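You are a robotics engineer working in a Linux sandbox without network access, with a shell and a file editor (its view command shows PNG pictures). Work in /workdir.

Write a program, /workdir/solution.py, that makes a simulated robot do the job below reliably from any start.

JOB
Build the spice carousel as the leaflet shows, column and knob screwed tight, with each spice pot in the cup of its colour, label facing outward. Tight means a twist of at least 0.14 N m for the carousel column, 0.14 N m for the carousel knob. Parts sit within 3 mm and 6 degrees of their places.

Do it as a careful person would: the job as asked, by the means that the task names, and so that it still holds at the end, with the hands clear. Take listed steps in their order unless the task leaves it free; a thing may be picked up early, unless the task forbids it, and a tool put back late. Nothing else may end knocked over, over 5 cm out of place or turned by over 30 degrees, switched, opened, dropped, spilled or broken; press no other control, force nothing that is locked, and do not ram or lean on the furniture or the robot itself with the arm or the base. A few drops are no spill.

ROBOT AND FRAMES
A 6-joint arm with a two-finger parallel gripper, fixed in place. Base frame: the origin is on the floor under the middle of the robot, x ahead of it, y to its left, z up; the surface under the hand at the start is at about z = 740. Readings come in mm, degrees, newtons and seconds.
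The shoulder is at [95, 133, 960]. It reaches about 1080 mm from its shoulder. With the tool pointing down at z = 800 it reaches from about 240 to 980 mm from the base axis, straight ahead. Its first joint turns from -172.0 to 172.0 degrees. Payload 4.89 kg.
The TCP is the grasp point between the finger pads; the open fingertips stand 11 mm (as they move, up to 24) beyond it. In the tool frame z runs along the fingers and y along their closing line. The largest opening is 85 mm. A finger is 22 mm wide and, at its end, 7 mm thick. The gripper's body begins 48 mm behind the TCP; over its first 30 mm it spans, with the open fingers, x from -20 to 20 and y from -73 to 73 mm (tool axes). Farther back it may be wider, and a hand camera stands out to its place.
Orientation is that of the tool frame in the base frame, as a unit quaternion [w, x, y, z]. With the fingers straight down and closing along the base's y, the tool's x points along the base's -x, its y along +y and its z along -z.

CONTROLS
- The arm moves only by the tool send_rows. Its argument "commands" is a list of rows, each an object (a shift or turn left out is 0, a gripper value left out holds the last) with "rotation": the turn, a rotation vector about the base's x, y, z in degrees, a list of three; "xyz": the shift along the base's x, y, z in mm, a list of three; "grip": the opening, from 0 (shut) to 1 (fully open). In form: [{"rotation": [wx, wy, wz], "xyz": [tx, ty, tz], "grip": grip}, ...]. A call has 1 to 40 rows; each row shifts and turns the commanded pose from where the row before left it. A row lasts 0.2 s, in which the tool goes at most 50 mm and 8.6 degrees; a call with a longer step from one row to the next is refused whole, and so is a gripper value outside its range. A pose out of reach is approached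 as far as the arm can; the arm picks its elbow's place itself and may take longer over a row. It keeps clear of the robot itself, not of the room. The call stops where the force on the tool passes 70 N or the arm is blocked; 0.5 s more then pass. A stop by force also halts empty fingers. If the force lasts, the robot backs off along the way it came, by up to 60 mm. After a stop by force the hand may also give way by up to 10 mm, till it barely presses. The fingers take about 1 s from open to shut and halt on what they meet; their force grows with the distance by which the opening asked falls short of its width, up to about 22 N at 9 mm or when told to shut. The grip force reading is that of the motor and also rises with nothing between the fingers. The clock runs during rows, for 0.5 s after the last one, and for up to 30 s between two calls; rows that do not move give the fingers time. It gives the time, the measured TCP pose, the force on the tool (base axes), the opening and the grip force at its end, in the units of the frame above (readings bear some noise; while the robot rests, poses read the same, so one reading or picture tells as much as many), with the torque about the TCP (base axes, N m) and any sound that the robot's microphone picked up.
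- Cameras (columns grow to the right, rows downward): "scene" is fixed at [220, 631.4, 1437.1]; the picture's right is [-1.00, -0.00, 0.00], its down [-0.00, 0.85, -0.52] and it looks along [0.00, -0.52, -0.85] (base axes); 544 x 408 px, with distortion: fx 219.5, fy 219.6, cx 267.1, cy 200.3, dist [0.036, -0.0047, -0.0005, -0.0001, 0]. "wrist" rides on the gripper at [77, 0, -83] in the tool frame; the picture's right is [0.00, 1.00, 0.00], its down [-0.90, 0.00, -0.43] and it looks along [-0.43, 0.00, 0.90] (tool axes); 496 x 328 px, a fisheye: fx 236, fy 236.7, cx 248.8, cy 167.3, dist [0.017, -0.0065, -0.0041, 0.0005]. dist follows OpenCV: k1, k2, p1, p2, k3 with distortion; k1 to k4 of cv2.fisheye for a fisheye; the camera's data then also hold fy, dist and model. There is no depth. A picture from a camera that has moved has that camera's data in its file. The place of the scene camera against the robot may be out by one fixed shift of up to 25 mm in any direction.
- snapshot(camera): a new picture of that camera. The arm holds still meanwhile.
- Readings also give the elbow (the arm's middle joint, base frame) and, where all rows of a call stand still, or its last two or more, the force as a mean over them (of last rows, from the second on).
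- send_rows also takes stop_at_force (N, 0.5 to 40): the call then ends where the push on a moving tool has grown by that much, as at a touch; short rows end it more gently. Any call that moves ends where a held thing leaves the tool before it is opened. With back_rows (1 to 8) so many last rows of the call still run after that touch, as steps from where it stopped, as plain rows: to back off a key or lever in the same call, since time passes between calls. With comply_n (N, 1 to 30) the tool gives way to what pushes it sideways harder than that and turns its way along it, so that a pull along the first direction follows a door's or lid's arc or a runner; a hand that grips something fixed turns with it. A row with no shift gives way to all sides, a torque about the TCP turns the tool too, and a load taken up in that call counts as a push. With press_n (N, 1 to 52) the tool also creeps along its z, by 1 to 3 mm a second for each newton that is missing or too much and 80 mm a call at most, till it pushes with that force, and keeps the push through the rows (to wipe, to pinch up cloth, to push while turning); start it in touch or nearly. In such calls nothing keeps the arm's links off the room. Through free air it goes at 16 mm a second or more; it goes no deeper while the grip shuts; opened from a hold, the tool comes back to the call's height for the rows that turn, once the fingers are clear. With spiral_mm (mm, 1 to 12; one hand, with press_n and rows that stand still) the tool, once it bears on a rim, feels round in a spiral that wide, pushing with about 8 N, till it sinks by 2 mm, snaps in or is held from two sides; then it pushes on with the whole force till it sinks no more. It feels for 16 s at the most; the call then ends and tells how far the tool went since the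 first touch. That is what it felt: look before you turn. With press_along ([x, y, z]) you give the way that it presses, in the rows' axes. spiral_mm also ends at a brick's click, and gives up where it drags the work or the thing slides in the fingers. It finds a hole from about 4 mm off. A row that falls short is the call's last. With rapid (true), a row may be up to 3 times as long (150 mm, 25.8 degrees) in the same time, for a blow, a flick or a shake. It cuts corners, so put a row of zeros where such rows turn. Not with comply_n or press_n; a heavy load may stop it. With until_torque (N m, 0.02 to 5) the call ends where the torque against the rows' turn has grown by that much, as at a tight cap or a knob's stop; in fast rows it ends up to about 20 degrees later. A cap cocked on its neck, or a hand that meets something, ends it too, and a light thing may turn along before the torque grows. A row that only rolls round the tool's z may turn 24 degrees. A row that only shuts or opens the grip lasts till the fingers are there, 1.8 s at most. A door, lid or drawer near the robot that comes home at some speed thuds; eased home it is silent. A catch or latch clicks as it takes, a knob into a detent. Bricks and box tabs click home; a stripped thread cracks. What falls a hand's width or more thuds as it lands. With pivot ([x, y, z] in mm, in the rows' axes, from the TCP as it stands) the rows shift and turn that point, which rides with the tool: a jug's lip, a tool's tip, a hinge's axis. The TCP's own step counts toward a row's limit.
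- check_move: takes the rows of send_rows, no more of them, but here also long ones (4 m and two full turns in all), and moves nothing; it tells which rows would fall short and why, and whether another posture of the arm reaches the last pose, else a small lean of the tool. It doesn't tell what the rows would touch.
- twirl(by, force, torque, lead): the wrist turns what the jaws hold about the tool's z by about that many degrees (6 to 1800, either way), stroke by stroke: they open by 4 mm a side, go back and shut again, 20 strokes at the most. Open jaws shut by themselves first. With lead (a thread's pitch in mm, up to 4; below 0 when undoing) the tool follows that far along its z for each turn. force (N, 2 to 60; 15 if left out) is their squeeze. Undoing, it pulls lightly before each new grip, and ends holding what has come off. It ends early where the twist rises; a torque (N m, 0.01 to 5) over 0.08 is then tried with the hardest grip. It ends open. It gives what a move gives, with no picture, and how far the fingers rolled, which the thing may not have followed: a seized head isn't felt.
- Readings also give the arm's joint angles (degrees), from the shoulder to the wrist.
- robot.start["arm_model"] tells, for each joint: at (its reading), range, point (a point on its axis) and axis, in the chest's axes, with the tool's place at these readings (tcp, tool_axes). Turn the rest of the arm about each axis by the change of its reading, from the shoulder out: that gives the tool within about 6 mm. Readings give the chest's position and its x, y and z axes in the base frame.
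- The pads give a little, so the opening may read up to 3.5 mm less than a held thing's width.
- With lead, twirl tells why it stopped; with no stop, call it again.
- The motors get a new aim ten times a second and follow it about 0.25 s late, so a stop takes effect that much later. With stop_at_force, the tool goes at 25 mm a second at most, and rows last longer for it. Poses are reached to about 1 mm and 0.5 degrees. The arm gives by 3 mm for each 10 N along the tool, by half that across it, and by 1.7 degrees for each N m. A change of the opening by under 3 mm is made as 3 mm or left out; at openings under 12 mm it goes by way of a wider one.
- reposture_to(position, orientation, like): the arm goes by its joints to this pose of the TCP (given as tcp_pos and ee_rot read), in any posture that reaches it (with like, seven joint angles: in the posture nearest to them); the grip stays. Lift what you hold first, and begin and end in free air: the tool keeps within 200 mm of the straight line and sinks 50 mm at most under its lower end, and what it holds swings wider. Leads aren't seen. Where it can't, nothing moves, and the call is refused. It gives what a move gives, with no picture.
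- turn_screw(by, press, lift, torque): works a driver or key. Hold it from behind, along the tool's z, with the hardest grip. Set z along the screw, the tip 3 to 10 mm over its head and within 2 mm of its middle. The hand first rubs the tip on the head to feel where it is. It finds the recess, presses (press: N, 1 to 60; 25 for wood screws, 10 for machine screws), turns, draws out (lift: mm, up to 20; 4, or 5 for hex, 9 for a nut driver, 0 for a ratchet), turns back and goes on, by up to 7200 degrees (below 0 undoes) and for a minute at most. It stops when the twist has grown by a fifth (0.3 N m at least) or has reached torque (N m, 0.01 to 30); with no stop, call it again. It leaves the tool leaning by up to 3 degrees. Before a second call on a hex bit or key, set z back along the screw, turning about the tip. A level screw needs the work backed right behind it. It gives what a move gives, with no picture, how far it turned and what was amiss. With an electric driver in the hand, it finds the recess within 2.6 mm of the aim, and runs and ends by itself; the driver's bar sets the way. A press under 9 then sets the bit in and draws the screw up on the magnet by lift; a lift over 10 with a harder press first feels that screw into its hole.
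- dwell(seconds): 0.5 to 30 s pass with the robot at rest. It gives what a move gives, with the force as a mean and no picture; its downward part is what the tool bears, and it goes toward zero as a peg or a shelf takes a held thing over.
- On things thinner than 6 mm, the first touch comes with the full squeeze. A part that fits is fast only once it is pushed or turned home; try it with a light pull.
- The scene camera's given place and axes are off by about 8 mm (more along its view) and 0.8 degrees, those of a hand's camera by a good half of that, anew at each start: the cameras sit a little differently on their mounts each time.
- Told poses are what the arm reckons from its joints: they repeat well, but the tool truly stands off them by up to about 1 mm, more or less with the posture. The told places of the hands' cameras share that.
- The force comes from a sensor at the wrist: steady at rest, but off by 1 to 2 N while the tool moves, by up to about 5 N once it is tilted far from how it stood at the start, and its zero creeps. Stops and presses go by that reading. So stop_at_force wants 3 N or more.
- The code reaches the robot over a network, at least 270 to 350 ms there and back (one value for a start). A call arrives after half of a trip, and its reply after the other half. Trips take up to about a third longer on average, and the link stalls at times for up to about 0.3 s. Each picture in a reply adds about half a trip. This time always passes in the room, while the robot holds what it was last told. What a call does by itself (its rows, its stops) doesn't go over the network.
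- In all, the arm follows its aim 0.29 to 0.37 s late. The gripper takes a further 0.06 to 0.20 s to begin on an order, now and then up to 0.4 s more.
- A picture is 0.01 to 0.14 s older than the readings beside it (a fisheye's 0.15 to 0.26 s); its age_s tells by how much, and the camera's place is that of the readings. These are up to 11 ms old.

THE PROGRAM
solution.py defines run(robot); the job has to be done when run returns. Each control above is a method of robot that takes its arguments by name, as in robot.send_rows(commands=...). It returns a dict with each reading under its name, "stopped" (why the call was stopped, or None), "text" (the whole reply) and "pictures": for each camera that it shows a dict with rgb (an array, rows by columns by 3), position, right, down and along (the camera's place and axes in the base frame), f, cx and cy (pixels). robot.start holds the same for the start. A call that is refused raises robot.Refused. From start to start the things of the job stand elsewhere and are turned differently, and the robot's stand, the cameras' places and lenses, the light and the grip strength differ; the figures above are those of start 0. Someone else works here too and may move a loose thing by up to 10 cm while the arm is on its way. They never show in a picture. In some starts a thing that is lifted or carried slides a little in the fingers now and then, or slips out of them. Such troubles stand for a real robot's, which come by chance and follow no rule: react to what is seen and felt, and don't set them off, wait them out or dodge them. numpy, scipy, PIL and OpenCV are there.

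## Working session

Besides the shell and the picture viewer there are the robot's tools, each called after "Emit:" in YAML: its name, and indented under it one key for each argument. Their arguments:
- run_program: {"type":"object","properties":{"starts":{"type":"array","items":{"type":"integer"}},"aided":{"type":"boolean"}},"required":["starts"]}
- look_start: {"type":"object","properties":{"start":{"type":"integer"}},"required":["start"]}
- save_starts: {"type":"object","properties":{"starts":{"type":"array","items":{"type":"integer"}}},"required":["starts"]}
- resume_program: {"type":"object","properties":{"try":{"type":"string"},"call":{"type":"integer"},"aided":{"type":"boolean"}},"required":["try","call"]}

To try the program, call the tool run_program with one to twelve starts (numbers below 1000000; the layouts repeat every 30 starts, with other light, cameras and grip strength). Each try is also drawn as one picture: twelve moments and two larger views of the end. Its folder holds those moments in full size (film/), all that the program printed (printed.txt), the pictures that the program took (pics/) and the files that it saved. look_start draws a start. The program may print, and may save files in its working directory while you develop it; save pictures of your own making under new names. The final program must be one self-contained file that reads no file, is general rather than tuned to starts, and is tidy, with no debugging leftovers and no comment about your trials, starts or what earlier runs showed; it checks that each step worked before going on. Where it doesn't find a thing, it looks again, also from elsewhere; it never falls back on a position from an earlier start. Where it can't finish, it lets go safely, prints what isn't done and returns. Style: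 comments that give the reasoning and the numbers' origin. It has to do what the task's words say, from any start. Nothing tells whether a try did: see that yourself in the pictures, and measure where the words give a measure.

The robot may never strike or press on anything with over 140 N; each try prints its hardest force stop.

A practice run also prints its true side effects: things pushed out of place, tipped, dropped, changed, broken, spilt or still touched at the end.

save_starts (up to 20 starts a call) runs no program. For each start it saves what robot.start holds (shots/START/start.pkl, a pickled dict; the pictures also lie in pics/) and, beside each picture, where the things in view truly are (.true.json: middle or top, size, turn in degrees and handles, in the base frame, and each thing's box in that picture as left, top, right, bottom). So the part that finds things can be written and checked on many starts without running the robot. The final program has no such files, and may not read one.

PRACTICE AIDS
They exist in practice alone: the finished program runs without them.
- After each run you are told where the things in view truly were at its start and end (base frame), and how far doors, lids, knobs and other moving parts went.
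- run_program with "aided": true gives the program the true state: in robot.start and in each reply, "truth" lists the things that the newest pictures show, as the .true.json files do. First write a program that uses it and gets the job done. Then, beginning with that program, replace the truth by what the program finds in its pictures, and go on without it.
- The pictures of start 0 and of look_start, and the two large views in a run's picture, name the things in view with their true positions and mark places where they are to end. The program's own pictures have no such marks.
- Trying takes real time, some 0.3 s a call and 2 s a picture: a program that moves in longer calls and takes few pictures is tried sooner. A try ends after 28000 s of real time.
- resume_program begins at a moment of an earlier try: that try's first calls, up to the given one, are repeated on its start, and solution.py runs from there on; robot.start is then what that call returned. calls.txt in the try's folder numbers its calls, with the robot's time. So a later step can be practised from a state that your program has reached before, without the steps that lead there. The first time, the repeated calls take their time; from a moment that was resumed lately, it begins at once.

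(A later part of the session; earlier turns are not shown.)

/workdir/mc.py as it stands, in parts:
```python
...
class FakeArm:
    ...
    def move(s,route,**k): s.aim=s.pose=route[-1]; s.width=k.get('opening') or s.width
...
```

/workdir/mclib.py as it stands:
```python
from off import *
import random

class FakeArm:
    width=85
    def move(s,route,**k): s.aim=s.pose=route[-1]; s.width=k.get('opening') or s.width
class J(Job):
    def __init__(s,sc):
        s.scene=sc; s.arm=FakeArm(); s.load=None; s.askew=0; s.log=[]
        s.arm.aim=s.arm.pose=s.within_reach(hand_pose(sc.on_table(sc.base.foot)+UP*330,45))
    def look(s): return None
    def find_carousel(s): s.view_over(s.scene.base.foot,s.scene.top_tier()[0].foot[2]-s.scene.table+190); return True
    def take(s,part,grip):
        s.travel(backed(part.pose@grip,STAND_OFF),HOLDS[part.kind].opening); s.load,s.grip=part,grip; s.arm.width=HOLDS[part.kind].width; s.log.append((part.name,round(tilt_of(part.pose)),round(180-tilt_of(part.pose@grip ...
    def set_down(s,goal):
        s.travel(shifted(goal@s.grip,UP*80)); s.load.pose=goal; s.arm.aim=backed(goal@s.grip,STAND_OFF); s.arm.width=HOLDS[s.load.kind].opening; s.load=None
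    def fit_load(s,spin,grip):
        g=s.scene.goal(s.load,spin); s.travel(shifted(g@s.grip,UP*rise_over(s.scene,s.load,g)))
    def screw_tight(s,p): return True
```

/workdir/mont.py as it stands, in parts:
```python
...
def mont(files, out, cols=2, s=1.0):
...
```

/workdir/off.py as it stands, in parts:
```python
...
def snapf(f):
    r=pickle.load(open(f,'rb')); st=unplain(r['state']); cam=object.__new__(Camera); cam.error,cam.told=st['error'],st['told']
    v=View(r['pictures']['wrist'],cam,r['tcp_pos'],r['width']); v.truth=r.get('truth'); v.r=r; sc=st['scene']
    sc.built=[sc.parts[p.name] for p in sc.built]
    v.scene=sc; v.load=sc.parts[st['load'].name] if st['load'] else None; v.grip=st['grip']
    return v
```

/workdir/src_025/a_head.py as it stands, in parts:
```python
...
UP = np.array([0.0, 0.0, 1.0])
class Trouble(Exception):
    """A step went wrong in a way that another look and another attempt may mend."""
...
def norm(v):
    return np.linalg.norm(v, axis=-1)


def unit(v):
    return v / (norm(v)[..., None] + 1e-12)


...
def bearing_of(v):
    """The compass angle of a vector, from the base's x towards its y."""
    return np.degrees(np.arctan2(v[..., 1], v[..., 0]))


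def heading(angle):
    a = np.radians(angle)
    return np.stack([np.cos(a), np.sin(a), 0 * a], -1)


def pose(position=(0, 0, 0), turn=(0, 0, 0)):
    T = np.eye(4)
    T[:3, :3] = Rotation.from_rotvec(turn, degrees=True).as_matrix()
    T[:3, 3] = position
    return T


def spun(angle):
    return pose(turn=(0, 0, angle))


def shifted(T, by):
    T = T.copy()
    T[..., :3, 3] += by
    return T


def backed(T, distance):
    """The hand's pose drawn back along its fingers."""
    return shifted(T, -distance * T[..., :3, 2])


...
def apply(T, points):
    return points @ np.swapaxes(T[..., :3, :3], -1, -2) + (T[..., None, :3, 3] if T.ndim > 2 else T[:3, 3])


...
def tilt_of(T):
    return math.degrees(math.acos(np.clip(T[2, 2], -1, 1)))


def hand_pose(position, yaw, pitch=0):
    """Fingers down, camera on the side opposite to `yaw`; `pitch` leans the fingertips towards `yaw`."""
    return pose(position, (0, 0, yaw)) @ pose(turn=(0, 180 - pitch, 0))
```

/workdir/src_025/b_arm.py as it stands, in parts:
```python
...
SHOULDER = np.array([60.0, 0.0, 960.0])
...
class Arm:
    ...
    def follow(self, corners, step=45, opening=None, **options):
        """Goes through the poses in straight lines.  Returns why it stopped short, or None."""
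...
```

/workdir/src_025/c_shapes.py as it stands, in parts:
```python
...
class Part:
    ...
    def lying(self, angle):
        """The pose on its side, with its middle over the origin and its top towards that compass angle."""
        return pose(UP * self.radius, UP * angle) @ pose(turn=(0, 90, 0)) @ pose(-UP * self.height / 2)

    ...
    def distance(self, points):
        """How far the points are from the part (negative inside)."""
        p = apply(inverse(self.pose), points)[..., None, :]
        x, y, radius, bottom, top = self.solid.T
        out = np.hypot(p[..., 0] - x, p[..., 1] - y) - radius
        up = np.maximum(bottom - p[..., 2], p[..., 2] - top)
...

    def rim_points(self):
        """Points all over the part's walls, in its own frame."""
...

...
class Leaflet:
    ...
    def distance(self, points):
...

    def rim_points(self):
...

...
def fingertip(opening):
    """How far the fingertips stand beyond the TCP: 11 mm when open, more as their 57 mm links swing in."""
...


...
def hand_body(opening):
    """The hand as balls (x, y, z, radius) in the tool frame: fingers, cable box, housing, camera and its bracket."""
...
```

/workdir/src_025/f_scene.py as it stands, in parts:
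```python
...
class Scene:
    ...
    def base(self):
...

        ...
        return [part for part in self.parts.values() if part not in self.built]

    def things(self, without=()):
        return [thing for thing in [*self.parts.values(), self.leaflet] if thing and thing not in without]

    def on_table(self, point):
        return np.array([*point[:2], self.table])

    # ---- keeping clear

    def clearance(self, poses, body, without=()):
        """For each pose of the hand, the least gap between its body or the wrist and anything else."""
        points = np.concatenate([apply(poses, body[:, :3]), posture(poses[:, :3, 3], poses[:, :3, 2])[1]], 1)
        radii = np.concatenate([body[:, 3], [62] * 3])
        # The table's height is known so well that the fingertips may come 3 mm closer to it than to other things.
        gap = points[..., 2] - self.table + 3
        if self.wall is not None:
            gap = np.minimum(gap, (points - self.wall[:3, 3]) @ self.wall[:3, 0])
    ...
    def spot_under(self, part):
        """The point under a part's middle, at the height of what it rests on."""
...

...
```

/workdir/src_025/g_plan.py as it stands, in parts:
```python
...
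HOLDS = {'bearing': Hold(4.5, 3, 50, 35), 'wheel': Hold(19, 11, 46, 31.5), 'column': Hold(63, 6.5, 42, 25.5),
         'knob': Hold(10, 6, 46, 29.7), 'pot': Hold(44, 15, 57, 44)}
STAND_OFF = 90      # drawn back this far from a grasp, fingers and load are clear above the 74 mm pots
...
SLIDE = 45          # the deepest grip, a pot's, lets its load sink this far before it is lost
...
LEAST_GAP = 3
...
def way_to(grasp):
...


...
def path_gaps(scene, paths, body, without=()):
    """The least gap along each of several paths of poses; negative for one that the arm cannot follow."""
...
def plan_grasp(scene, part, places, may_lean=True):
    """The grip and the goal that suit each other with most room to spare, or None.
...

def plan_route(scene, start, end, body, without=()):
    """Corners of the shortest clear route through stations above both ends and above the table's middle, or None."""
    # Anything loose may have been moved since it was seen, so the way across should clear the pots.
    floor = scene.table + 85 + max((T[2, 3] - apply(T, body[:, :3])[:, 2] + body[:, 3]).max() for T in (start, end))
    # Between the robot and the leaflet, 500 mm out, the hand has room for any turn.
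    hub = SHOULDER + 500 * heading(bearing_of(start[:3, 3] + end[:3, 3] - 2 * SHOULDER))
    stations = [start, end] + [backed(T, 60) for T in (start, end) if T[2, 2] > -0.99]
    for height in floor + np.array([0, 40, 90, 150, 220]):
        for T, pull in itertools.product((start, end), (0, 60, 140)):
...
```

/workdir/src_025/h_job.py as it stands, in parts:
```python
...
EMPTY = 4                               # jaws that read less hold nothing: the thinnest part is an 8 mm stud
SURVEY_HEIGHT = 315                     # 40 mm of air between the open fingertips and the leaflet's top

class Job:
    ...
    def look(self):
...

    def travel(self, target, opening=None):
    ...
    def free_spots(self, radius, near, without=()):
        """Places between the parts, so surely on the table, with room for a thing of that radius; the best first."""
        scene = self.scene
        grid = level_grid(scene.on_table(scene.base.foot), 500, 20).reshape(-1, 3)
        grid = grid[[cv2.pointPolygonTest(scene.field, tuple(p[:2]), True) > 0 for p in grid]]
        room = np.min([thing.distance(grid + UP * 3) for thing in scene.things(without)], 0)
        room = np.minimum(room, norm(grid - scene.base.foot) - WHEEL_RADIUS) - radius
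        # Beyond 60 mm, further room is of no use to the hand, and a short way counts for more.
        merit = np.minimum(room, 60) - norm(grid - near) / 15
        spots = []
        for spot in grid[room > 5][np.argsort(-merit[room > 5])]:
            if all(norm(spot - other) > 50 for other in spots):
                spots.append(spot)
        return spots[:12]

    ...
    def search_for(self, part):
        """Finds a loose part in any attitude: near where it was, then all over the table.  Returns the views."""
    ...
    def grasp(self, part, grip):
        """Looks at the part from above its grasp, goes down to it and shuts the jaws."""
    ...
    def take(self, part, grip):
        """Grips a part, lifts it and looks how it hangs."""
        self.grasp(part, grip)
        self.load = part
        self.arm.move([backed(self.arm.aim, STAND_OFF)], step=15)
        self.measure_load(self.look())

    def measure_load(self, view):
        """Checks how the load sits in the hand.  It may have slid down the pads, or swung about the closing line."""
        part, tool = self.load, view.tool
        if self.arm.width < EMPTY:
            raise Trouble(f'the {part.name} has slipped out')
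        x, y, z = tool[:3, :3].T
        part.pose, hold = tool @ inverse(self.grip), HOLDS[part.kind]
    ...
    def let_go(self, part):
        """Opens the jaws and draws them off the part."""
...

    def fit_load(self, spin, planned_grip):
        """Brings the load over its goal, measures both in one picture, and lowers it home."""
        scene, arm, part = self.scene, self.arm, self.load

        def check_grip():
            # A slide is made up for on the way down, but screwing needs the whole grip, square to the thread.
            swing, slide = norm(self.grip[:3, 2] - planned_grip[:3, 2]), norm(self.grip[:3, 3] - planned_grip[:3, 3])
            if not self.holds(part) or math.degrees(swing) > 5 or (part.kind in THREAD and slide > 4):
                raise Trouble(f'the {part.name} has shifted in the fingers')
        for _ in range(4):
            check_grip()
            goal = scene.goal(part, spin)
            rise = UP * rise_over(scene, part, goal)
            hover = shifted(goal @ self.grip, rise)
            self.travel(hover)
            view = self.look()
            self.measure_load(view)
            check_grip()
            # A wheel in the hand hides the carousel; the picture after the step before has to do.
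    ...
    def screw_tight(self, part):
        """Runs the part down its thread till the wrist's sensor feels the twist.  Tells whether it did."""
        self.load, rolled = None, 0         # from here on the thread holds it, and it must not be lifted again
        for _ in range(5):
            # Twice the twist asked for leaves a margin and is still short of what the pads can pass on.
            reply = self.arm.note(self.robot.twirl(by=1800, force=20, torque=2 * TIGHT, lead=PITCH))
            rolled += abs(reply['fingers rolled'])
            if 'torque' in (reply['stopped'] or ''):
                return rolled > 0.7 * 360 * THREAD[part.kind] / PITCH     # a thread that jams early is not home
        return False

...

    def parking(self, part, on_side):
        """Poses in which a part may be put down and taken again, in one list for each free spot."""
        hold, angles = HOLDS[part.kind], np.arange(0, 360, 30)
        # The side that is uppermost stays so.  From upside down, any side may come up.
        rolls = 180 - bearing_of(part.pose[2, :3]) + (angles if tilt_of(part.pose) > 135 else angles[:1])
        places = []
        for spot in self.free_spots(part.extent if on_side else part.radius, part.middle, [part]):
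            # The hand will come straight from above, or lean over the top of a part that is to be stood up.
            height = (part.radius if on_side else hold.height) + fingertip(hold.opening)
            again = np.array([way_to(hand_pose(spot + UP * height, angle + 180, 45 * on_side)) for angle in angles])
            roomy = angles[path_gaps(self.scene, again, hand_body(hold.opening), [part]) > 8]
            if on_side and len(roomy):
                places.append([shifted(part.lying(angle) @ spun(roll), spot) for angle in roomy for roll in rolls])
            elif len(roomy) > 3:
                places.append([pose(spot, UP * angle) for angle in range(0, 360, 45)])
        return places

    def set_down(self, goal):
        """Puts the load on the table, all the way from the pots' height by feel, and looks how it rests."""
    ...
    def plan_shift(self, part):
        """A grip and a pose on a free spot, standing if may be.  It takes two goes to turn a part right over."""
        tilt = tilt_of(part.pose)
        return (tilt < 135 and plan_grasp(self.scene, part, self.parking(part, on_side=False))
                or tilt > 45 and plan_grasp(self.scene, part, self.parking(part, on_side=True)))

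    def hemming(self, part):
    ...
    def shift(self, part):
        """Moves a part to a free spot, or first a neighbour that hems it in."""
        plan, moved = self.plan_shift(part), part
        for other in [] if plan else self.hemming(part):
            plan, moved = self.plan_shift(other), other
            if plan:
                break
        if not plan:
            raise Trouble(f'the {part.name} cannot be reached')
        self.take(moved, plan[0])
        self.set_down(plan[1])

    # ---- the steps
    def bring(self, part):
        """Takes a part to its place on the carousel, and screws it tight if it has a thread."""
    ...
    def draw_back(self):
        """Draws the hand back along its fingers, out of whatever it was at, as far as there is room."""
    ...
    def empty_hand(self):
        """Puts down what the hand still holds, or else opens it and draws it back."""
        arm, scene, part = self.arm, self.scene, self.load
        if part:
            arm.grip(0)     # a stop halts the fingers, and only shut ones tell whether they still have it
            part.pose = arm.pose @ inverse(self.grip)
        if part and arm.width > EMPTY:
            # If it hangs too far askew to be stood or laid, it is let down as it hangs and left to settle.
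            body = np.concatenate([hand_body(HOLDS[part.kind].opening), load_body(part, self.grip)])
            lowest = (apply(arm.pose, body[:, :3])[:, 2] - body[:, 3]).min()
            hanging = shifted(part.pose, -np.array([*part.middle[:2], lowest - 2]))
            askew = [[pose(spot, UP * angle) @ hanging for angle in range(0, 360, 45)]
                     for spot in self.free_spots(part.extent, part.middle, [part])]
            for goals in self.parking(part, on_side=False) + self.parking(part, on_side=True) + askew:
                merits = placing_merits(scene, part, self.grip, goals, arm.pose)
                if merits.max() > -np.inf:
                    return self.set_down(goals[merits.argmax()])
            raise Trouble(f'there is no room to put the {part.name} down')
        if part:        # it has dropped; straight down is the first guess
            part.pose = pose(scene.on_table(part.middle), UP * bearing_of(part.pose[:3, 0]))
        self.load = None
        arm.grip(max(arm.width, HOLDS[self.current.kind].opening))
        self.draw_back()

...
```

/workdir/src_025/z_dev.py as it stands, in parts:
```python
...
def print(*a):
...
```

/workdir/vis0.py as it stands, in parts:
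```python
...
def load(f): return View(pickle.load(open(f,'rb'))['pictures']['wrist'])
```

```bash
cd /workdir; grep -E "REGRIP|SLIP|PRINT|SABOTAGE" runs/02[0-4]_*/log.txt | cut -c6-190 | grep -v "label" | awk '{print}' | head -150
```

```text
020_start52/log.txt:[15 32] PRINT Looking around: the base has moved.
020_start52/log.txt:[16 35] PRINT Looking around: the arm stopped on its way (out of reach).
020_start52/log.txt:[17 36] PRINT Looking around: the arm stopped on its way (out of reach).
020_start52/log.txt:[17 36] PRINT Not done, because the parts were not all found. Still to be mounted: everything.
020_start53/log.txt:[52 121] PRINT The first bearing is in its place.
020_start53/log.txt:[65 150] PRINT The black wheel is in its place.
020_start53/log.txt:[80 291] PRINT The column is in its place.
020_start53/log.txt:[94 323] PRINT The red pot is in its place.
020_start53/log.txt:[107 353] PRINT The green pot is in its place.
020_start53/log.txt:[121 386] PRINT The yellow pot is in its place.
020_start53/log.txt:[140 447] PRINT The blue pot is in its place.
020_start53/log.txt:[153 480] PRINT The second bearing is in its place.
020_start53/log.txt:[166 511] PRINT The white wheel is in its place.
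020_start53/log.txt:[183 720] PRINT The knob is in its place.
020_start53/log.txt:[196 750] PRINT The orange pot is in its place.
020_start53/log.txt:[211 784] PRINT The teal pot is in its place.
020_start53/log.txt:[226 827] PRINT The purple pot is in its place.
020_start53/log.txt:[236 854] REGRIP [-0.08, 0.29, -11.88] [-0.07, 0.19, -0.0]
020_start53/log.txt:[236 854] PRINT At the pink pot: the carousel is not where it was.
020_start53/log.txt:[239 859] REGRIP [-8.85, -0.27, 2.27] [8.12, -22.52, 0.01]
020_start53/log.txt:[243 870] PRINT At the pink pot: the pink pot did not get down to the table.
020_start53/log.txt:[245 874] REGRIP [1.77, -0.08, -5.82] [0.93, -2.57, 0.0]
020_start53/log.txt:[251 886] PRINT At the pink pot: the pink pot does not rest where it was put.
020_start53/log.txt:[309 1035] PRINT The pink pot is in its place.
020_start53/log.txt:[309 1035] PRINT The carousel is built.
020_start54/log.txt:[52 115] PRINT The first bearing is in its place.
020_start54/log.txt:[65 144] PRINT The black wheel is in its place.
020_start54/log.txt:[80 288] PRINT The column is in its place.
020_start54/log.txt:[94 323] PRINT The red pot is in its place.
020_start54/log.txt:[108 355] PRINT The green pot is in its place.
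020_start54/log.txt:[122 394] PRINT The yellow pot is in its place.
020_start54/log.txt:[139 436] PRINT The blue pot is in its place.
020_start54/log.txt:[154 476] PRINT The second bearing is in its place.
020_start54/log.txt:[167 507] PRINT The white wheel is in its place.
020_start54/log.txt:[183 554] PRINT Not done, because the knob does not screw home. Still to be mounted: knob, orange pot, teal pot, purple pot, pink pot.
021_start52/log.txt:[55 125] PRINT The first bearing is in its place.
021_start52/log.txt:[69 156] PRINT The black wheel is in its place.
021_start52/log.txt:[85 301] PRINT The column is in its place.
021_start52/log.txt:[99 341] PRINT The red pot is in its place.
021_start52/log.txt:[114 376] PRINT The green pot is in its place.
021_start52/log.txt:[128 415] PRINT The yellow pot is in its place.
021_start52/log.txt:[152 470] PRINT At the blue pot: the yellow pot does not sit right.
021_start54/log.txt:[52 119] PRINT The first bearing is in its place.
021_start54/log.txt:[66 150] PRINT The black wheel is in its place.
021_start54/log.txt:[82 301] PRINT The column is in its place.
021_start54/log.txt:[92 327] REGRIP [0.1, -0.41, -4.24] [-0.56, 0.66, 0.0]
021_start54/log.txt:[103 353] PRINT At the red pot: the red pot does not sit right.
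021_start55/log.txt:[53 116] PRINT The first bearing is in its place.
021_start55/log.txt:[67 146] PRINT The black wheel is in its place.
021_start55/log.txt:[83 297] PRINT The column is in its place.
021_start55/log.txt:[86 305] PRINT At the red pot: the red pot is not where it was.
021_start55/log.txt:[110 362] PRINT The red pot is in its place.
021_start55/log.txt:[118 380] REGRIP [0.83, -0.15, -3.35] [0.43, 0.51, -0.0]
021_start55/log.txt:[125 404] PRINT The green pot is in its place.
021_start55/log.txt:[133 423] SLIP yellow pot true [797.0, 184.0, 763.0] yaw 91.0 tilt 88 | est-true [67.3, 3.7, 104.1] dyaw -39.3 tilt 0.1
021_start55/log.txt:[133 423] PRINT At the yellow pot: the arm stopped on its way (stopped in row 3: the held thing left the tool; the commanded pose is now the measured one).
021_start55/log.txt:[155 472] REGRIP [-0.43, -0.03, 1.62] [0.0, -0.38, 0.0]
021_start55/log.txt:[172 522] SLIP yellow pot true [764.0, 232.0, 775.0] yaw -119.0 tilt 79 | est-true [45.5, -44.1, 2.0] dyaw 37.9 tilt 0.0
021_start55/log.txt:[172 522] PRINT At the yellow pot: the arm stopped on its way (stopped in row 8: the held thing left the tool; the commanded pose is now the measured one).
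021_start55/log.txt:[194 573] REGRIP [-0.11, -0.19, 1.67] [-0.0, -0.27, 0.0]
021_start55/log.txt:[221 651] PRINT The yellow pot is in its place.
021_start55/log.txt:[246 710] PRINT At the blue pot: the green pot does not sit right.
021_start56/log.txt:[51 118] PRINT The first bearing is in its place.
021_start56/log.txt:[65 148] PRINT The black wheel is in its place.
021_start56/log.txt:[82 295] PRINT The column is in its place.
021_start56/log.txt:[89 310] REGRIP [4.33, -0.69, -33.98] [-1.77, 2.12, -0.01]
021_start56/log.txt:[91 319] REGRIP [-0.1, -0.13, -6.13] [-0.15, 0.18, -0.0]
021_start56/log.txt:[102 344] PRINT At the red pot: the red pot does not sit right.
021_start56/log.txt:[124 391] PRINT The red pot is in its place.
021_start56/log.txt:[133 412] REGRIP [0.82, -0.27, -2.98] [0.7, 0.84, -0.0]
021_start56/log.txt:[138 427] PRINT The green pot is in its place.
021_start56/log.txt:[152 465] PRINT The yellow pot is in its place.
021_start56/log.txt:[171 512] PRINT The blue pot is in its place.
021_start56/log.txt:[185 546] PRINT The second bearing is in its place.
021_start56/log.txt:[192 560] REGRIP [-0.24, -0.4, 0.13] [0.18, -0.15, 3.01]
021_start56/log.txt:[199 589] PRINT The white wheel is in its place.
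021_start56/log.txt:[233 833] PRINT The knob is in its place.
021_start56/log.txt:[249 873] PRINT The orange pot is in its place.
021_start56/log.txt:[263 913] PRINT The teal pot is in its place.
021_start56/log.txt:[279 954] PRINT The purple pot is in its place.
021_start56/log.txt:[286 971] REGRIP [0.43, -0.62, -36.58] [0.21, -1.19, -0.01]
021_start56/log.txt:[288 983] REGRIP [0.21, 0.06, -3.64] [-0.01, 0.08, 0.0]
021_start56/log.txt:[297 1006] PRINT The pink pot is in its place.
021_start56/log.txt:[297 1006] PRINT The carousel is built.
021_start57/log.txt:[52 117] PRINT The first bearing is in its place.
021_start57/log.txt:[67 150] PRINT The black wheel is in its place.
021_start57/log.txt:[83 303] PRINT The column is in its place.
021_start57/log.txt:[103 344] PRINT At the red pot: the red pot does not sit right.
021_start58/log.txt:[52 124] PRINT The first bearing is in its place.
021_start58/log.txt:[66 155] PRINT The black wheel is in its place.
021_start58/log.txt:[82 299] PRINT The column is in its place.
021_start58/log.txt:[96 334] PRINT The red pot is in its place.
021_start58/log.txt:[111 368] PRINT The green pot is in its place.
021_start58/log.txt:[127 408] PRINT The yellow pot is in its place.
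021_start58/log.txt:[148 463] PRINT The blue pot is in its place.
021_start58/log.txt:[162 498] PRINT The second bearing is in its place.
021_start58/log.txt:[176 543] PRINT The white wheel is in its place.
021_start58/log.txt:[195 749] PRINT The knob is in its place.
021_start58/log.txt:[209 786] PRINT The orange pot is in its place.
021_start58/log.txt:[224 823] PRINT The teal pot is in its place.
021_start58/log.txt:[231 839] REGRIP [3.54, -0.15, -2.04] [-0.21, -1.21, 0.0]
021_start58/log.txt:[239 868] PRINT The purple pot is in its place.
021_start58/log.txt:[264 932] PRINT At the pink pot: the teal pot does not sit right.
022_start59/log.txt:[43 100] PRINT At the first bearing: the jaws read 0 mm, which is not the first bearing.
022_start59/log.txt:[66 152] PRINT The first bearing is in its place.
022_start59/log.txt:[80 184] PRINT The black wheel is in its place.
022_start59/log.txt:[96 339] PRINT The column is in its place.
022_start59/log.txt:[111 382] PRINT The red pot is in its place.
022_start59/log.txt:[118 397] REGRIP [-0.01, -0.09, -0.0] [-0.0, -0.0, 6.13]
022_start59/log.txt:[120 407] REGRIP [-0.0, 0.08, 0.0] [0.0, 0.0, -5.28]
022_start59/log.txt:[125 419] PRINT The green pot is in its place.
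022_start59/log.txt:[134 444] REGRIP [0.0, 0.01, -0.0] [-0.0, -0.0, 3.91]
022_start59/log.txt:[139 459] PRINT The yellow pot is in its place.
022_start59/log.txt:[158 507] PRINT The blue pot is in its place.
022_start59/log.txt:[166 526] SLIP second bearing true [746.0, 222.0, 744.0] yaw -58.0 tilt 0 | est-true [1.3, -0.6, 90.3] dyaw 148.0 tilt 0.6
022_start59/log.txt:[166 526] PRINT At the second bearing: the arm stopped on its way (stopped in row 7: the held thing left the tool; the commanded pose is now the measured one).
022_start59/log.txt:[190 581] PRINT The second bearing is in its place.
022_start59/log.txt:[205 616] PRINT The white wheel is in its place.
022_start59/log.txt:[222 808] PRINT The knob is in its place.
022_start59/log.txt:[237 849] PRINT The orange pot is in its place.
022_start59/log.txt:[244 865] REGRIP [-0.01, -0.08, 0.0] [0.0, 0.0, 4.93]
022_start59/log.txt:[247 880] REGRIP [-0.0, 0.11, 0.0] [0.0, -0.0, -6.28]
022_start59/log.txt:[254 898] PRINT The teal pot is in its place.
022_start59/log.txt:[268 942] PRINT The purple pot is in its place.
022_start59/log.txt:[277 969] REGRIP [0.0, -0.01, -0.0] [0.0, -0.0, -5.69]
022_start59/log.txt:[286 994] PRINT The pink pot is in its place.
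022_start59/log.txt:[286 994] PRINT The carousel is built.
022_start60/log.txt:[52 120] PRINT The first bearing is in its place.
022_start60/log.txt:[66 151] PRINT The black wheel is in its place.
022_start60/log.txt:[82 304] PRINT The column is in its place.
022_start60/log.txt:[97 340] PRINT The red pot is in its place.
022_start60/log.txt:[112 375] PRINT The green pot is in its place.
022_start60/log.txt:[119 392] SLIP yellow pot true [585.0, -77.0, 777.0] yaw -147.0 tilt 0 | est-true [0.0, -1.6, -0.1] dyaw 3.4 tilt 0.0
022_start60/log.txt:[119 392] PRINT At the yellow pot: the arm stopped on its way (stopped in row 7: the held thing left the tool; the commanded pose is now the measured one).
022_start60/log.txt:[142 440] PRINT The yellow pot is in its place.
022_start60/log.txt:[148 455] SLIP blue pot true [691.0, -56.0, 767.0] yaw 31.0 tilt 84 | est-true [32.6, -52.0, 9.9] dyaw -40.6 tilt 0.0
022_start60/log.txt:[148 455] PRINT At the blue pot: the arm stopped on its way (stopped in row 7: the held thing left the tool; the commanded pose is now the measured one).
022_start60/log.txt:[170 509] REGRIP [0.68, 0.39, 5.12] [-0.01, -10.21, 0.02]
022_start60/log.txt:[172 521] REGRIP [-0.47, 0.33, -11.45] [0.03, 31.72, -0.08]
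022_start60/log.txt:[178 538] PRINT At the blue pot: the blue pot does not rest where it was put.
022_start60/log.txt:[204 603] PRINT The blue pot is in its place.
022_start60/log.txt:[218 639] PRINT The second bearing is in its place.
022_start60/log.txt:[232 694] PRINT The white wheel is in its place.
022_start60/log.txt:[250 902] PRINT The knob is in its place.
022_start60/log.txt:[265 945] PRINT The orange pot is in its place.
022_start60/log.txt:[273 963] SLIP teal pot true [297.0, 596.0, 769.0] yaw -15.0 tilt 77 | est-true [-70.2, 36.3, 98.2] dyaw -30.4 tilt 0.0
022_start60/log.txt:[273 963] PRINT At the teal pot: the arm stopped on its way (stopped in row 13: the held thing left the tool; the commanded pose is now the measured one).
022_start60/log.txt:[311 1064] PRINT At the teal pot: there is no clear route.
022_start60/log.txt:[332 1106] PRINT At the teal pot: there is no clear route.
022_start60/log.txt:[353 1147] PRINT At the teal pot: there is no clear route.
```

```bash
cd /workdir; python3 - <<'E'
import glob,re,ast
import numpy as np
for f in sorted(glob.glob('runs/02[0-4]_*/log.txt')):
    L=open(f).read().split('\n')
    for i,l in enumerate(L):
        m=re.search(r'\[(\d+) (\d+)\] REGRIP (\[.*?\]) (\[.*?\])',l)
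        if m and ast.literal_eval(m[3])[2]<-8:
            name=L[i+1].split('measure_load ')[-1].split(' ->')[0]
            nxt=[x[:110] for x in L[i+1:] if re.search('REGRIP|SLIP|PRINT|SABOTAGE|\] mount ',x)][:2]
            print(f[5:16],m[1],name,m[3],m[4],'=>',[re.sub(r'true.*','',n) for n in nxt])
E
grep -c SLIP runs/02[0-4]_*/log.txt | grep -v ':0' | tr '\n' ' '
```

```text
020_start53 236 [236 854] track_carousel  [-0.08, 0.29, -11.88] [-0.07, 0.19, -0.0] => ['[236 854] PRINT At the pink pot: the carousel is not where it was.', '[239 859] REGRIP [-8.85, -0.27, 2.27] [8.12, -22.52, 0.01]']
021_start56 89 [90 319]    send_rows 21  [352.7, 511.5, 919.3] F [-0.3, -0.6, -0.2] Tz 0.02 w 41.3   [4.33, -0.69, -33.98] [-1.77, 2.12, -0.01] => ['[91 319] REGRIP [-0.1, -0.13, -6.13] [-0.15, 0.18, -0.0]', '[102 344] PRINT At the red pot: the red pot does not sit right.']
021_start56 286 [287 983]    send_rows 29  [420.2, 578.7, 1031.6] F [1.0, -0.1, 0.5] Tz 0.01 w 41.3   [0.43, -0.62, -36.58] [0.21, -1.19, -0.01] => ['[288 983] REGRIP [0.21, 0.06, -3.64] [-0.01, 0.08, 0.0]', '[297 1006] mount pink pot ->  ']
022_start60 172 [173 528]    send_rows 6  [660.6, -66.7, 872.8] F [0.4, 1.4, -1.1] Tz -0.08 w 43.5   [-0.47, 0.33, -11.45] [0.03, 31.72, -0.08] => ['[178 538] PRINT At the blue pot: the blue pot does not rest where it was put.', '[204 603] mount blue pot ->  ']
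024_start78 256 [257 787]    send_rows 2  [295.8, 583.5, 874.0] F [-1.0, 0.3, -0.2] Tz -0.11 w 43.2   [-3.26, -0.07, -8.63] [0.01, -5.03, 0.01] => ['[283 865] mount red pot ->  ', '[291 885] SLIP green pot ']
024_start80 335 [336 992]    send_rows 26  [562.3, 503.0, 927.7] F [0.7, 0.5, -0.1] Tz 0.02 w 41.2   [-0.97, -0.58, -43.17] [1.98, -2.35, -0.0] => ['[346 1044] REGRIP [-1.07, -0.27, 2.09] [1.89, -2.24, -0.0]', '[346 1044] PRINT At the blue pot: the blue pot has shifted in the fingers.']
runs/021_start55/log.txt:2 runs/022_start59/log.txt:1 runs/022_start60/log.txt:3 runs/022_start64/log.txt:1 runs/022_start65/log.txt:1 runs/022_start66/log.txt:3 runs/023_start69/log.txt:1 runs/023_start71/log.txt:1 runs/023_start73/log.txt:2 runs/024_start78/log.txt:2 runs/024_start80/log.txt:4 runs/024_start81/log.txt:2 runs/024_start83/log.txt:1 <stdin>:9: SyntaxWarning: invalid escape sequence '\]'
```

```bash
cd /workdir; python3 - <<'E'
import re
p='src/h_job.py'; s=open(p).read()
def rep(a,b):
    global s
    assert s.count(a)==1,(s.count(a),a); s=s.replace(a,b)
rep('''        self.grasp(part, grip)
        self.load = part
        self.arm.move([backed(self.arm.aim, STAND_OFF)], step=15)
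        self.measure_load(self.look())
''','''        self.grasp(part, grip)
        self.load, rest, pick = part, part.pose, self.arm.aim
        self.arm.move([backed(pick, STAND_OFF)], step=15)
        self.measure_load(self.look())
        # With half of the hold gone it might not last the way, and its old place is the nearest.
        if norm((rest @ self.grip - pick)[:3, 3]) > SLIDE / 2:
            self.arm.follow([pick], step=3, stop_at_force=4)
            part.pose = rest
            self.let_go(part)
            raise Trouble(f'the {part.name} has slid down the fingers')
''')
rep('''    def parking(self, part, on_side):
        """Poses in which a part may be put down and taken again, in one list for each free spot."""
        hold, angles = HOLDS[part.kind], np.arange(0, 360, 30)
''','''    def parking(self, part, tilt):
        """Poses of that tilt in which a part may be put down and taken again, in one list for each free spot."""
        hold, angles = HOLDS[part.kind], np.arange(0, 360, 30)
''')
rep('''        for spot in self.free_spots(part.extent if on_side else part.radius, part.middle, [part]):
            # The hand will come straight from above, or lean over the top of a part that is to be stood up.
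            height = (part.radius if on_side else hold.height) + fingertip(hold.opening)
            again = np.array([way_to(hand_pose(spot + UP * height, angle + 180, 45 * on_side)) for angle in angles])
            roomy = angles[path_gaps(self.scene, again, hand_body(hold.opening), [part]) > 8]
            if on_side and len(roomy):
                places.append([shifted(part.lying(angle) @ spun(roll), spot) for angle in roomy for roll in rolls])
            elif len(roomy) > 3:
                places.append([pose(spot, UP * angle) for angle in range(0, 360, 45)])
        return places
''','''        contact = {STANDING: hold.height, LYING: part.radius, INVERTED: part.height - hold.height}[tilt]
        for spot in self.free_spots(part.extent if tilt == LYING else part.radius, part.middle, [part]):
            # The hand will come straight from above, or lean over a part that is to be turned.
            over = spot + UP * (contact + fingertip(hold.opening))
            again = np.array([way_to(hand_pose(over, angle + 180, 45 * (tilt != STANDING))) for angle in angles])
            roomy = angles[path_gaps(self.scene, again, hand_body(hold.opening), [part]) > 8]
            if tilt == LYING and len(roomy):
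                places.append([shifted(part.lying(angle) @ spun(roll), spot) for angle in roomy for roll in rolls])
            elif len(roomy) > 3:
                on_end = pose(spot + UP * part.height * (tilt == INVERTED), (tilt, 0, 0))
                places.append([on_end @ spun(angle) for angle in range(0, 360, 45)])
        return places
''')
rep('''        """A grip and a pose on a free spot, standing if may be.  It takes two goes to turn a part right over."""
        tilt = tilt_of(part.pose)
        return (tilt < 135 and plan_grasp(self.scene, part, self.parking(part, on_side=False))
                or tilt > 45 and plan_grasp(self.scene, part, self.parking(part, on_side=True)))
''','''        """A grip and a pose on a free spot: a quarter turn nearer to standing, or with no room for that, as it is."""
        now = 90 * round(tilt_of(part.pose) / 90)
        for tilt in sorted({max(now - 90, STANDING), now}):
            plan = plan_grasp(self.scene, part, self.parking(part, tilt))
            if plan:
                return plan
        return None
''')
rep("self.parking(part, on_side=False) + self.parking(part, on_side=True) + askew","self.parking(part, STANDING) + self.parking(part, LYING) + askew")
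rep('''        for _ in range(4):
            # The wrist can only screw''','''        for _ in range(5):
            # The wrist can only screw''')
rep('''SURVEY_HEIGHT = 315 ''','''STANDING, LYING, INVERTED = 0, 90, 180  # a part's tilt
SURVEY_HEIGHT = 315 ''')
open(p,'w').write(s)
E
(timeout 560 python3 mc.py 11 500 > mc1.txt 2>&1 &) ; timeout 560 python3 mc.py 12 500 > mc2.txt 2>&1; sleep 20; cat mc1.txt mc2.txt | cut -c1-220
```

```text
52 022_start59/snap_073_244.pkl teal pot tilt 90 r 109 near 1 black wheel 12 the teal pot cannot be reached [] 5s
69 023_start74/snap_043_136.pkl blue pot tilt 90 r 440 near 5 orange pot 7 ok [('orange pot', 0, 0), ('blue pot', 90, 0), ('blue pot', 90, 45), ('blue pot', 0, 0)] 7s
91 022_start61/snap_042_133.pkl blue pot tilt 90 r 129 near 1 black wheel 7 the blue pot cannot be reached [] 6s
112 023_start76/snap_063_200.pkl knob tilt 90 r 137 near 8 leaflet 10 the knob cannot be reached [] 6s
141 022_start60/snap_061_195.pkl blue pot tilt 90 r 223 near 4 knob 7 the blue pot cannot be reached [] 6s
143 022_start64/snap_076_259.pkl purple pot tilt 90 r 125 near 1 black wheel 13 the purple pot cannot be reached [] 3s
152 023_start67/snap_026_73.pkl column tilt 90 r 152 near 11 knob 3 ok [('knob', 0, 0), ('column', 90, 0), ('column', 90, 45), ('column', 0, 0)] 6s
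171 023_start70/snap_069_235.pkl purple pot tilt 90 r 170 near 1 leaflet 13 the purple pot cannot be reached [] 3s
196 023_start69/snap_035_106.pkl green pot tilt 90 r 125 near 1 black wheel 5 the green pot cannot be reached [] 5s
217 7
20 022_start65/snap_035_107.pkl green pot tilt 90 r 135 near 8 black wheel 5 the green pot cannot be reached [] 6s
38 023_start70/snap_026_74.pkl column tilt 90 r 126 near 12 black wheel 3 the column cannot be reached [] 6s
47 023_start67/snap_027_75.pkl column tilt 90 r 129 near 4 black wheel 3 the column cannot be reached [] 6s
75 022_start66/snap_031_92.pkl red pot tilt 180 r 155 near 7 leaflet 4 there is no clear route [] 9s
100 022_start66/snap_100_326.pkl pink pot tilt 90 r 182 near 1 leaflet 14 there is no clear route [] 7s
142 022_start64/snap_034_107.pkl green pot tilt 180 r 103 near 2 base 5 the green pot cannot be reached [] 17s
168 023_start72/snap_044_143.pkl blue pot tilt 90 r 124 near 0 black wheel 7 the blue pot cannot be reached [] 5s
186 022_start60/snap_102_332.pkl teal pot tilt 90 r 255 near 11 leaflet 12 the teal pot cannot be reached [] 4s
196 022_start63/snap_047_148.pkl blue pot tilt 90 r 125 near 0 black wheel 7 the blue pot cannot be reached [] 6s
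197 022_start60/snap_054_172.pkl blue pot tilt 90 r 304 near 12 pink pot 7 ok [('orange pot', 0, 0), ('blue pot', 90, 0), ('blue pot', 90, 45), ('blue pot', 0, 0)] 8s
202 022_start60/snap_066_211.pkl second bearing tilt 0 r 101 near 1 white wheel 8 the second bearing cannot be reached [] 2s
209 10
```

```bash
cd /workdir; python3 - <<'E'
p='src/g_plan.py'; s=open(p).read()
def rep(a,b):
    global s
    assert s.count(a)==1,(s.count(a),a); s=s.replace(a,b)
rep('''def plan_route(scene''','''def open_ways(scene, part):
    """Shifts along the ground that gain a part room, the best first."""
    rim, steps, found = apply(part.pose, part.rim_points()), np.arange(0, 136, 15)[:, None], []
    # What lies on its side goes straight only if it is pushed along its axis or square to it.
    spacing = 90 if 45 < tilt_of(part.pose) < 135 else 20
    for way in heading(bearing_of(part.pose[:3, 2]) + np.arange(0, 360, spacing)):
        shifts = steps * way
        gaps = np.array([min(thing.distance(rim + shift).min() for thing in scene.things([part])) for shift in shifts])
        inside = np.array([scene.within_field(part.middle + shift) for shift in shifts])
        # It may graze what it lies against, but it must not make for the table's edge.
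        fine = np.cumprod((gaps > min(gaps[0], 0) - 4) & (inside > min(inside[0], 0) - 30)) * (gaps > gaps[0] + 8)
        found += [(min(gap, 35) - norm(shift) / 12, shift) for gap, shift in zip(gaps[fine > 0], shifts[fine > 0])]
    return [shift for _, shift in sorted(found, key=lambda pair: -pair[0])]


def plan_push(scene, part):
    """The poses in which the shut fingers begin and end pushing a part into the open, or None."""
    hand, ground = hand_body(0), scene.spot_under(part)
    for shift in open_ways(scene, part):
        way = unit(shift)
        rear = ((ground - apply(part.pose, part.rim_points())) @ way).max()
        starts, ends = [], []
        for turn, pitch, back in itertools.product((0, 90, 180, 270), (0, 15, -15, 30, -30), (18, 28, 40)):
            # Low down, so that nothing topples; leaning brings one corner of the fingertips lower.
            height = max((part.middle - ground)[2] / 2, 2.5 + 11 * math.sin(math.radians(abs(pitch))))
            tips = hand_pose(ground - (rear + back) * way + UP * height, bearing_of(way) + turn, pitch)
            starts.append(backed(tips, fingertip(0)))
            ends.append(shifted(starts[-1], shift + (back - 11) * way))
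        pushes = np.array([[*np.linspace(start, end, 8), *way_to(end)] for start, end in zip(starts, ends)])
        gaps = np.minimum(path_gaps(scene, np.array([way_to(start) for start in starts]), hand),
                          path_gaps(scene, pushes, hand, [part]))
        if gaps.max() >= LEAST_GAP:
            best = np.minimum(gaps, 5).argmax()
            return starts[best], ends[best]
    return None


def plan_route(scene''')
open(p,'w').write(s)

p='src/f_scene.py'; s=open(p).read()
rep('''    # ---- keeping clear
''','''    def within_field(self, point):
        """How far inside the field a point lies (negative outside)."""
        return cv2.pointPolygonTest(self.field, tuple(point[:2]), True)

    # ---- keeping clear
''')
open(p,'w').write(s)

p='src/h_job.py'; s=open(p).read()
rep("grid = grid[[cv2.pointPolygonTest(scene.field, tuple(p[:2]), True) > 0 for p in grid]]","grid = grid[[scene.within_field(point) > 0 for point in grid]]")
rep('''        if not plan:
            raise Trouble(f'the {part.name} cannot be reached')
        self.take(moved, plan[0])
        self.set_down(plan[1])
''','''        if plan:
            self.take(moved, plan[0])
            self.set_down(plan[1])
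        else:
            self.push_free(part)

    def push_free(self, part):
        """Pushes a part that the open fingers cannot get round into the open, and finds it there."""
        arm, plan, self.current = self.arm, plan_push(self.scene, part), part
        if not plan:
            raise Trouble(f'the {part.name} cannot be reached')
        start, end = plan
        self.travel(backed(start, STAND_OFF), 0)
        # Any of the parts slides with less than 3 N.
        arm.follow([start, end], step=4, stop_at_force=6)
        part.pose = shifted(part.pose, (arm.pose - start)[:3, 3] * [1, 1, 0])
        self.draw_back()
        self.search_for(part)
''')
open(p,'w').write(s)

for p in ('mc.py','mclib.py'):
    s=open(p).read()
    rep("    def screw_tight(s,p): return True","""    def screw_tight(s,p): return True
    def push_free(s,p):
        t0=time.time(); plan=plan_push(s.scene,p)
        if not plan: raise Trouble('no push (%d ways)'%len(open_ways(s.scene,p)))
        s.travel(backed(plan[0],STAND_OFF),0); d=(plan[1]-plan[0])[:3,3]; p.pose=shifted(p.pose,d-8*unit(d)); s.arm.aim=backed(plan[1],STAND_OFF); s.log.append(('PUSH',round(norm(d)),round(180-tilt_of(plan[0])),'%.0fs'%(time.time()-t0)))""")
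    open(p,'w').write(s)
E
cat > t.py <<'E'
from mclib import *
for g in sorted(glob.glob('v/mc_*.pkl')):
    f,start=pickle.load(open(g,'rb')); v=snapf(f); sc=v.scene; p=v.load; p.pose=start; p.tried=[]; j=J(sc); t0=time.time()
    pts=apply(p.pose,p.rim_points()); near=min(((t.distance(pts).min(),t.name) for t in sc.things([p])))
    try: j.bring(p); res='ok'
    except Trouble as e: res=str(e)
    print(g[5:-4],p.name,'tilt %.0f'%tilt_of(start),'r %.0f'%norm((apply(start,UP*p.height/2)-sc.base.foot)[:2]),'near %.0f %s'%near,len(sc.built),res,[l for l in j.log if l[0]=='PUSH'],len(j.log),'%.0fs'%(time.time()-t0),flush=True)
E
ls v/mc_*.pkl | wc -l; timeout 570 python3 t.py
```

```text
73
11_112 knob tilt 90 r 137 near 8 leaflet 10 no push (1 ways) [] 0 6s
11_141 blue pot tilt 90 r 223 near 4 knob 7 no push (6 ways) [] 0 8s
11_143 purple pot tilt 90 r 125 near 1 black wheel 13 no push (16 ways) [] 0 9s
11_171 purple pot tilt 90 r 170 near 1 leaflet 13 no push (10 ways) [] 0 7s
11_196 green pot tilt 90 r 125 near 1 black wheel 5 ok [('PUSH', 97, 0, '0s')] 3 9s
11_52 teal pot tilt 90 r 109 near 1 black wheel 12 no push (1 ways) [] 0 5s
11_91 blue pot tilt 90 r 129 near 1 black wheel 7 no push (9 ways) [] 0 12s
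12_100 pink pot tilt 90 r 182 near 1 leaflet 14 there is no clear route [] 0 7s
12_142 green pot tilt 180 r 103 near 2 base 5 no push (48 ways) [] 0 40s
12_168 blue pot tilt 90 r 124 near 0 black wheel 7 no push (15 ways) [] 0 11s
12_186 teal pot tilt 90 r 255 near 11 leaflet 12 ok [('PUSH', 122, 15, '2s')] 3 8s
12_196 blue pot tilt 90 r 125 near 0 black wheel 7 ok [('PUSH', 82, 30, '0s')] 3 7s
12_20 green pot tilt 90 r 135 near 8 black wheel 5 ok [('PUSH', 82, 0, '0s')] 3 7s
12_202 second bearing tilt 0 r 101 near 1 white wheel 8 no push (26 ways) [] 0 10s
12_38 column tilt 90 r 126 near 12 black wheel 3 ok [('PUSH', 97, 0, '0s')] 4 8s
12_47 column tilt 90 r 129 near 4 black wheel 3 no push (0 ways) [] 0 5s
12_75 red pot tilt 180 r 155 near 7 leaflet 4 there is no clear route [] 0 5s
1_102 pink pot tilt 90 r 106 near 1 black wheel 14 no push (0 ways) [] 0 2s
1_110 orange pot tilt 180 r 211 near 41 leaflet 11 ok [] 3 5s
1_113 teal pot tilt 180 r 273 near 120 leaflet 12 ok [] 3 5s
1_119 green pot tilt 180 r 281 near 3 leaflet 5 ok [] 3 3s
1_120 knob tilt 180 r 289 near 126 teal pot 10 ok [] 3 4s
1_126 second bearing tilt 0 r 100 near 3 base 8 no push (60 ways) [] 0 35s
1_127 knob tilt 180 r 172 near 61 black wheel 10 ok [] 3 6s
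1_13 pink pot tilt 90 r 135 near 10 black wheel 14 ok [('PUSH', 62, 15, '6s')] 4 14s
1_150 second bearing tilt 0 r 101 near 4 base 8 no push (26 ways) [] 0 16s
1_152 red pot tilt 90 r 126 near 8 black wheel 4 ok [('PUSH', 127, 0, '2s')] 3 10s
1_158 knob tilt 90 r 199 near 81 black wheel 10 ok [] 3 3s
1_169 pink pot tilt 90 r 160 near 12 leaflet 14 no push (0 ways) [] 0 1s
1_172 knob tilt 90 r 142 near 23 black wheel 10 ok [] 2 2s
1_179 orange pot tilt 180 r 210 near 91 black wheel 11 ok [] 3 3s
1_18 knob tilt 90 r 188 near 72 black wheel 10 ok [] 3 3s
1_32 yellow pot tilt 180 r 168 near 28 white wheel 6 ok [] 3 4s
1_53 yellow pot tilt 90 r 137 near 5 black wheel 6 no push (5 ways) [] 0 8s
1_54 knob tilt 90 r 260 near 74 purple pot 10 ok [] 3 3s
1_58 second bearing tilt 0 r 104 near 7 base 8 no push (36 ways) [] 0 22s
1_60 red pot tilt 90 r 135 near 16 black wheel 4 ok [('PUSH', 92, 0, '4s')] 4 12s
1_61 column tilt 90 r 218 near 13 white wheel 3 ok [] 2 2s
1_67 knob tilt 0 r 136 near 25 black wheel 10 ok [] 2 2s
1_72 knob tilt 90 r 187 near 68 black wheel 10 ok [] 3 3s
1_79 blue pot tilt 90 r 132 near 3 black wheel 7 ok [('PUSH', 62, 15, '2s')] 3 10s
1_85 knob tilt 90 r 186 near 24 teal pot 10 ok [] 3 3s
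1_86 column tilt 90 r 145 near 2 leaflet 3 ok [] 3 3s
1_98 red pot tilt 180 r 264 near 106 teal pot 4 ok [] 3 4s
2_11 purple pot tilt 90 r 190 near 60 black wheel 13 ok [] 2 6s
2_125 second bearing tilt 0 r 98 near 1 base 8 no push (73 ways) [] 0 45s
2_126 knob tilt 90 r 206 near 62 leaflet 10 ok [] 2 2s
2_129 column tilt 90 r 257 near 12 second bearing 3 ok [] 3 3s
2_130 column tilt 90 r 149 near 16 black wheel 3 ok [] 3 4s
2_141 knob tilt 90 r 170 near 54 black wheel 10 ok [] 3 4s
2_142 knob tilt 90 r 142 near 27 black wheel 10 ok [] 2 2s
2_144 knob tilt 90 r 200 near 83 black wheel 10 ok [] 3 3s
2_15 column tilt 90 r 266 near 25 leaflet 3 ok [] 3 3s
2_152 green pot tilt 180 r 106 near 3 black wheel 5 no push (63 ways) [] 0 47s
2_157 orange pot tilt 0 r 142 near 15 pink pot 11 ok [] 1 1s
2_166 knob tilt 90 r 164 near 48 black wheel 10 ok [] 3 3s
2_172 column tilt 90 r 164 near 3 pink pot 3 ok [] 4 6s
2_176 knob tilt 90 r 226 near 114 black wheel 10 ok [] 2 2s
2_187 knob tilt 90 r 344 near 81 teal pot 10 ok [] 3 4s
2_228 knob tilt 90 r 182 near 67 black wheel 10 ok [] 3 3s
2_23 yellow pot tilt 90 r 124 near 1 black wheel 6 ok [('PUSH', 52, 15, '1s')] 4 11s
2_29 orange pot tilt 90 r 111 near 1 black wheel 11 no push (14 ways) [] 0 15s
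2_33 knob tilt 90 r 209 near 39 leaflet 10 ok [] 3 3s
2_34 knob tilt 90 r 175 near 60 black wheel 10 ok [] 3 3s
2_36 knob tilt 90 r 161 near 45 black wheel 10 ok [] 3 3s
2_4 knob tilt 0 r 147 near 36 black wheel 10 ok [] 2 3s
2_40 knob tilt 90 r 171 near 55 black wheel 10 ok [] 3 4s
2_48 knob tilt 90 r 303 near 83 teal pot 10 ok [] 2 2s
2_5 knob tilt 90 r 145 near 27 black wheel 10 ok [] 3 3s
2_52 knob tilt 90 r 163 near 32 leaflet 10 ok [] 3 3s
2_6 knob tilt 90 r 232 near 112 leaflet 10 ok [] 2 2s
```

```bash
cd /workdir; cat > t2.py <<'E'
from mclib import *
ims=[]
for g in sys.argv[1:]:
    f,start=pickle.load(open('v/mc_%s.pkl'%g,'rb')); v=snapf(f); sc=v.scene; p=v.load; p.pose=start; p.tried=[]
    im=np.full((400,400,3),255,np.uint8); c=sc.base.foot
    px=lambda q:np.int32(np.round(np.stack([200-(q-c)[...,1]*.7,200-(q-c)[...,0]*.7],-1)))
    cv2.polylines(im,[px(np.c_[sc.field[:,0],np.zeros(len(sc.field))])],True,(200,200,200))
    for t in sc.things():
        for q in px(apply(t.pose,t.rim_points())): cv2.circle(im,tuple(q.tolist()),1,(0,0,255) if t is p else (0,0,0) if t in sc.built else (255,0,0),-1)
    for w in open_ways(sc,p): cv2.line(im,tuple(px(p.middle).tolist()),tuple(px(p.middle+w).tolist()),(0,180,0))
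    cv2.line(im,(200,200),tuple(px(SHOULDER).tolist()),(0,200,200))
    cv2.putText(im,'%s %s %d'%(g,p.name,len(sc.built)),(5,15),0,.5,(0,0,0)); ims.append(im)
mont(ims,'o.png',4)
E
python3 t2.py 11_112 11_141 11_143 11_171 11_52 11_91 12_168 12_47 1_102 1_169 1_53 2_29
```

```text
(no output)
```

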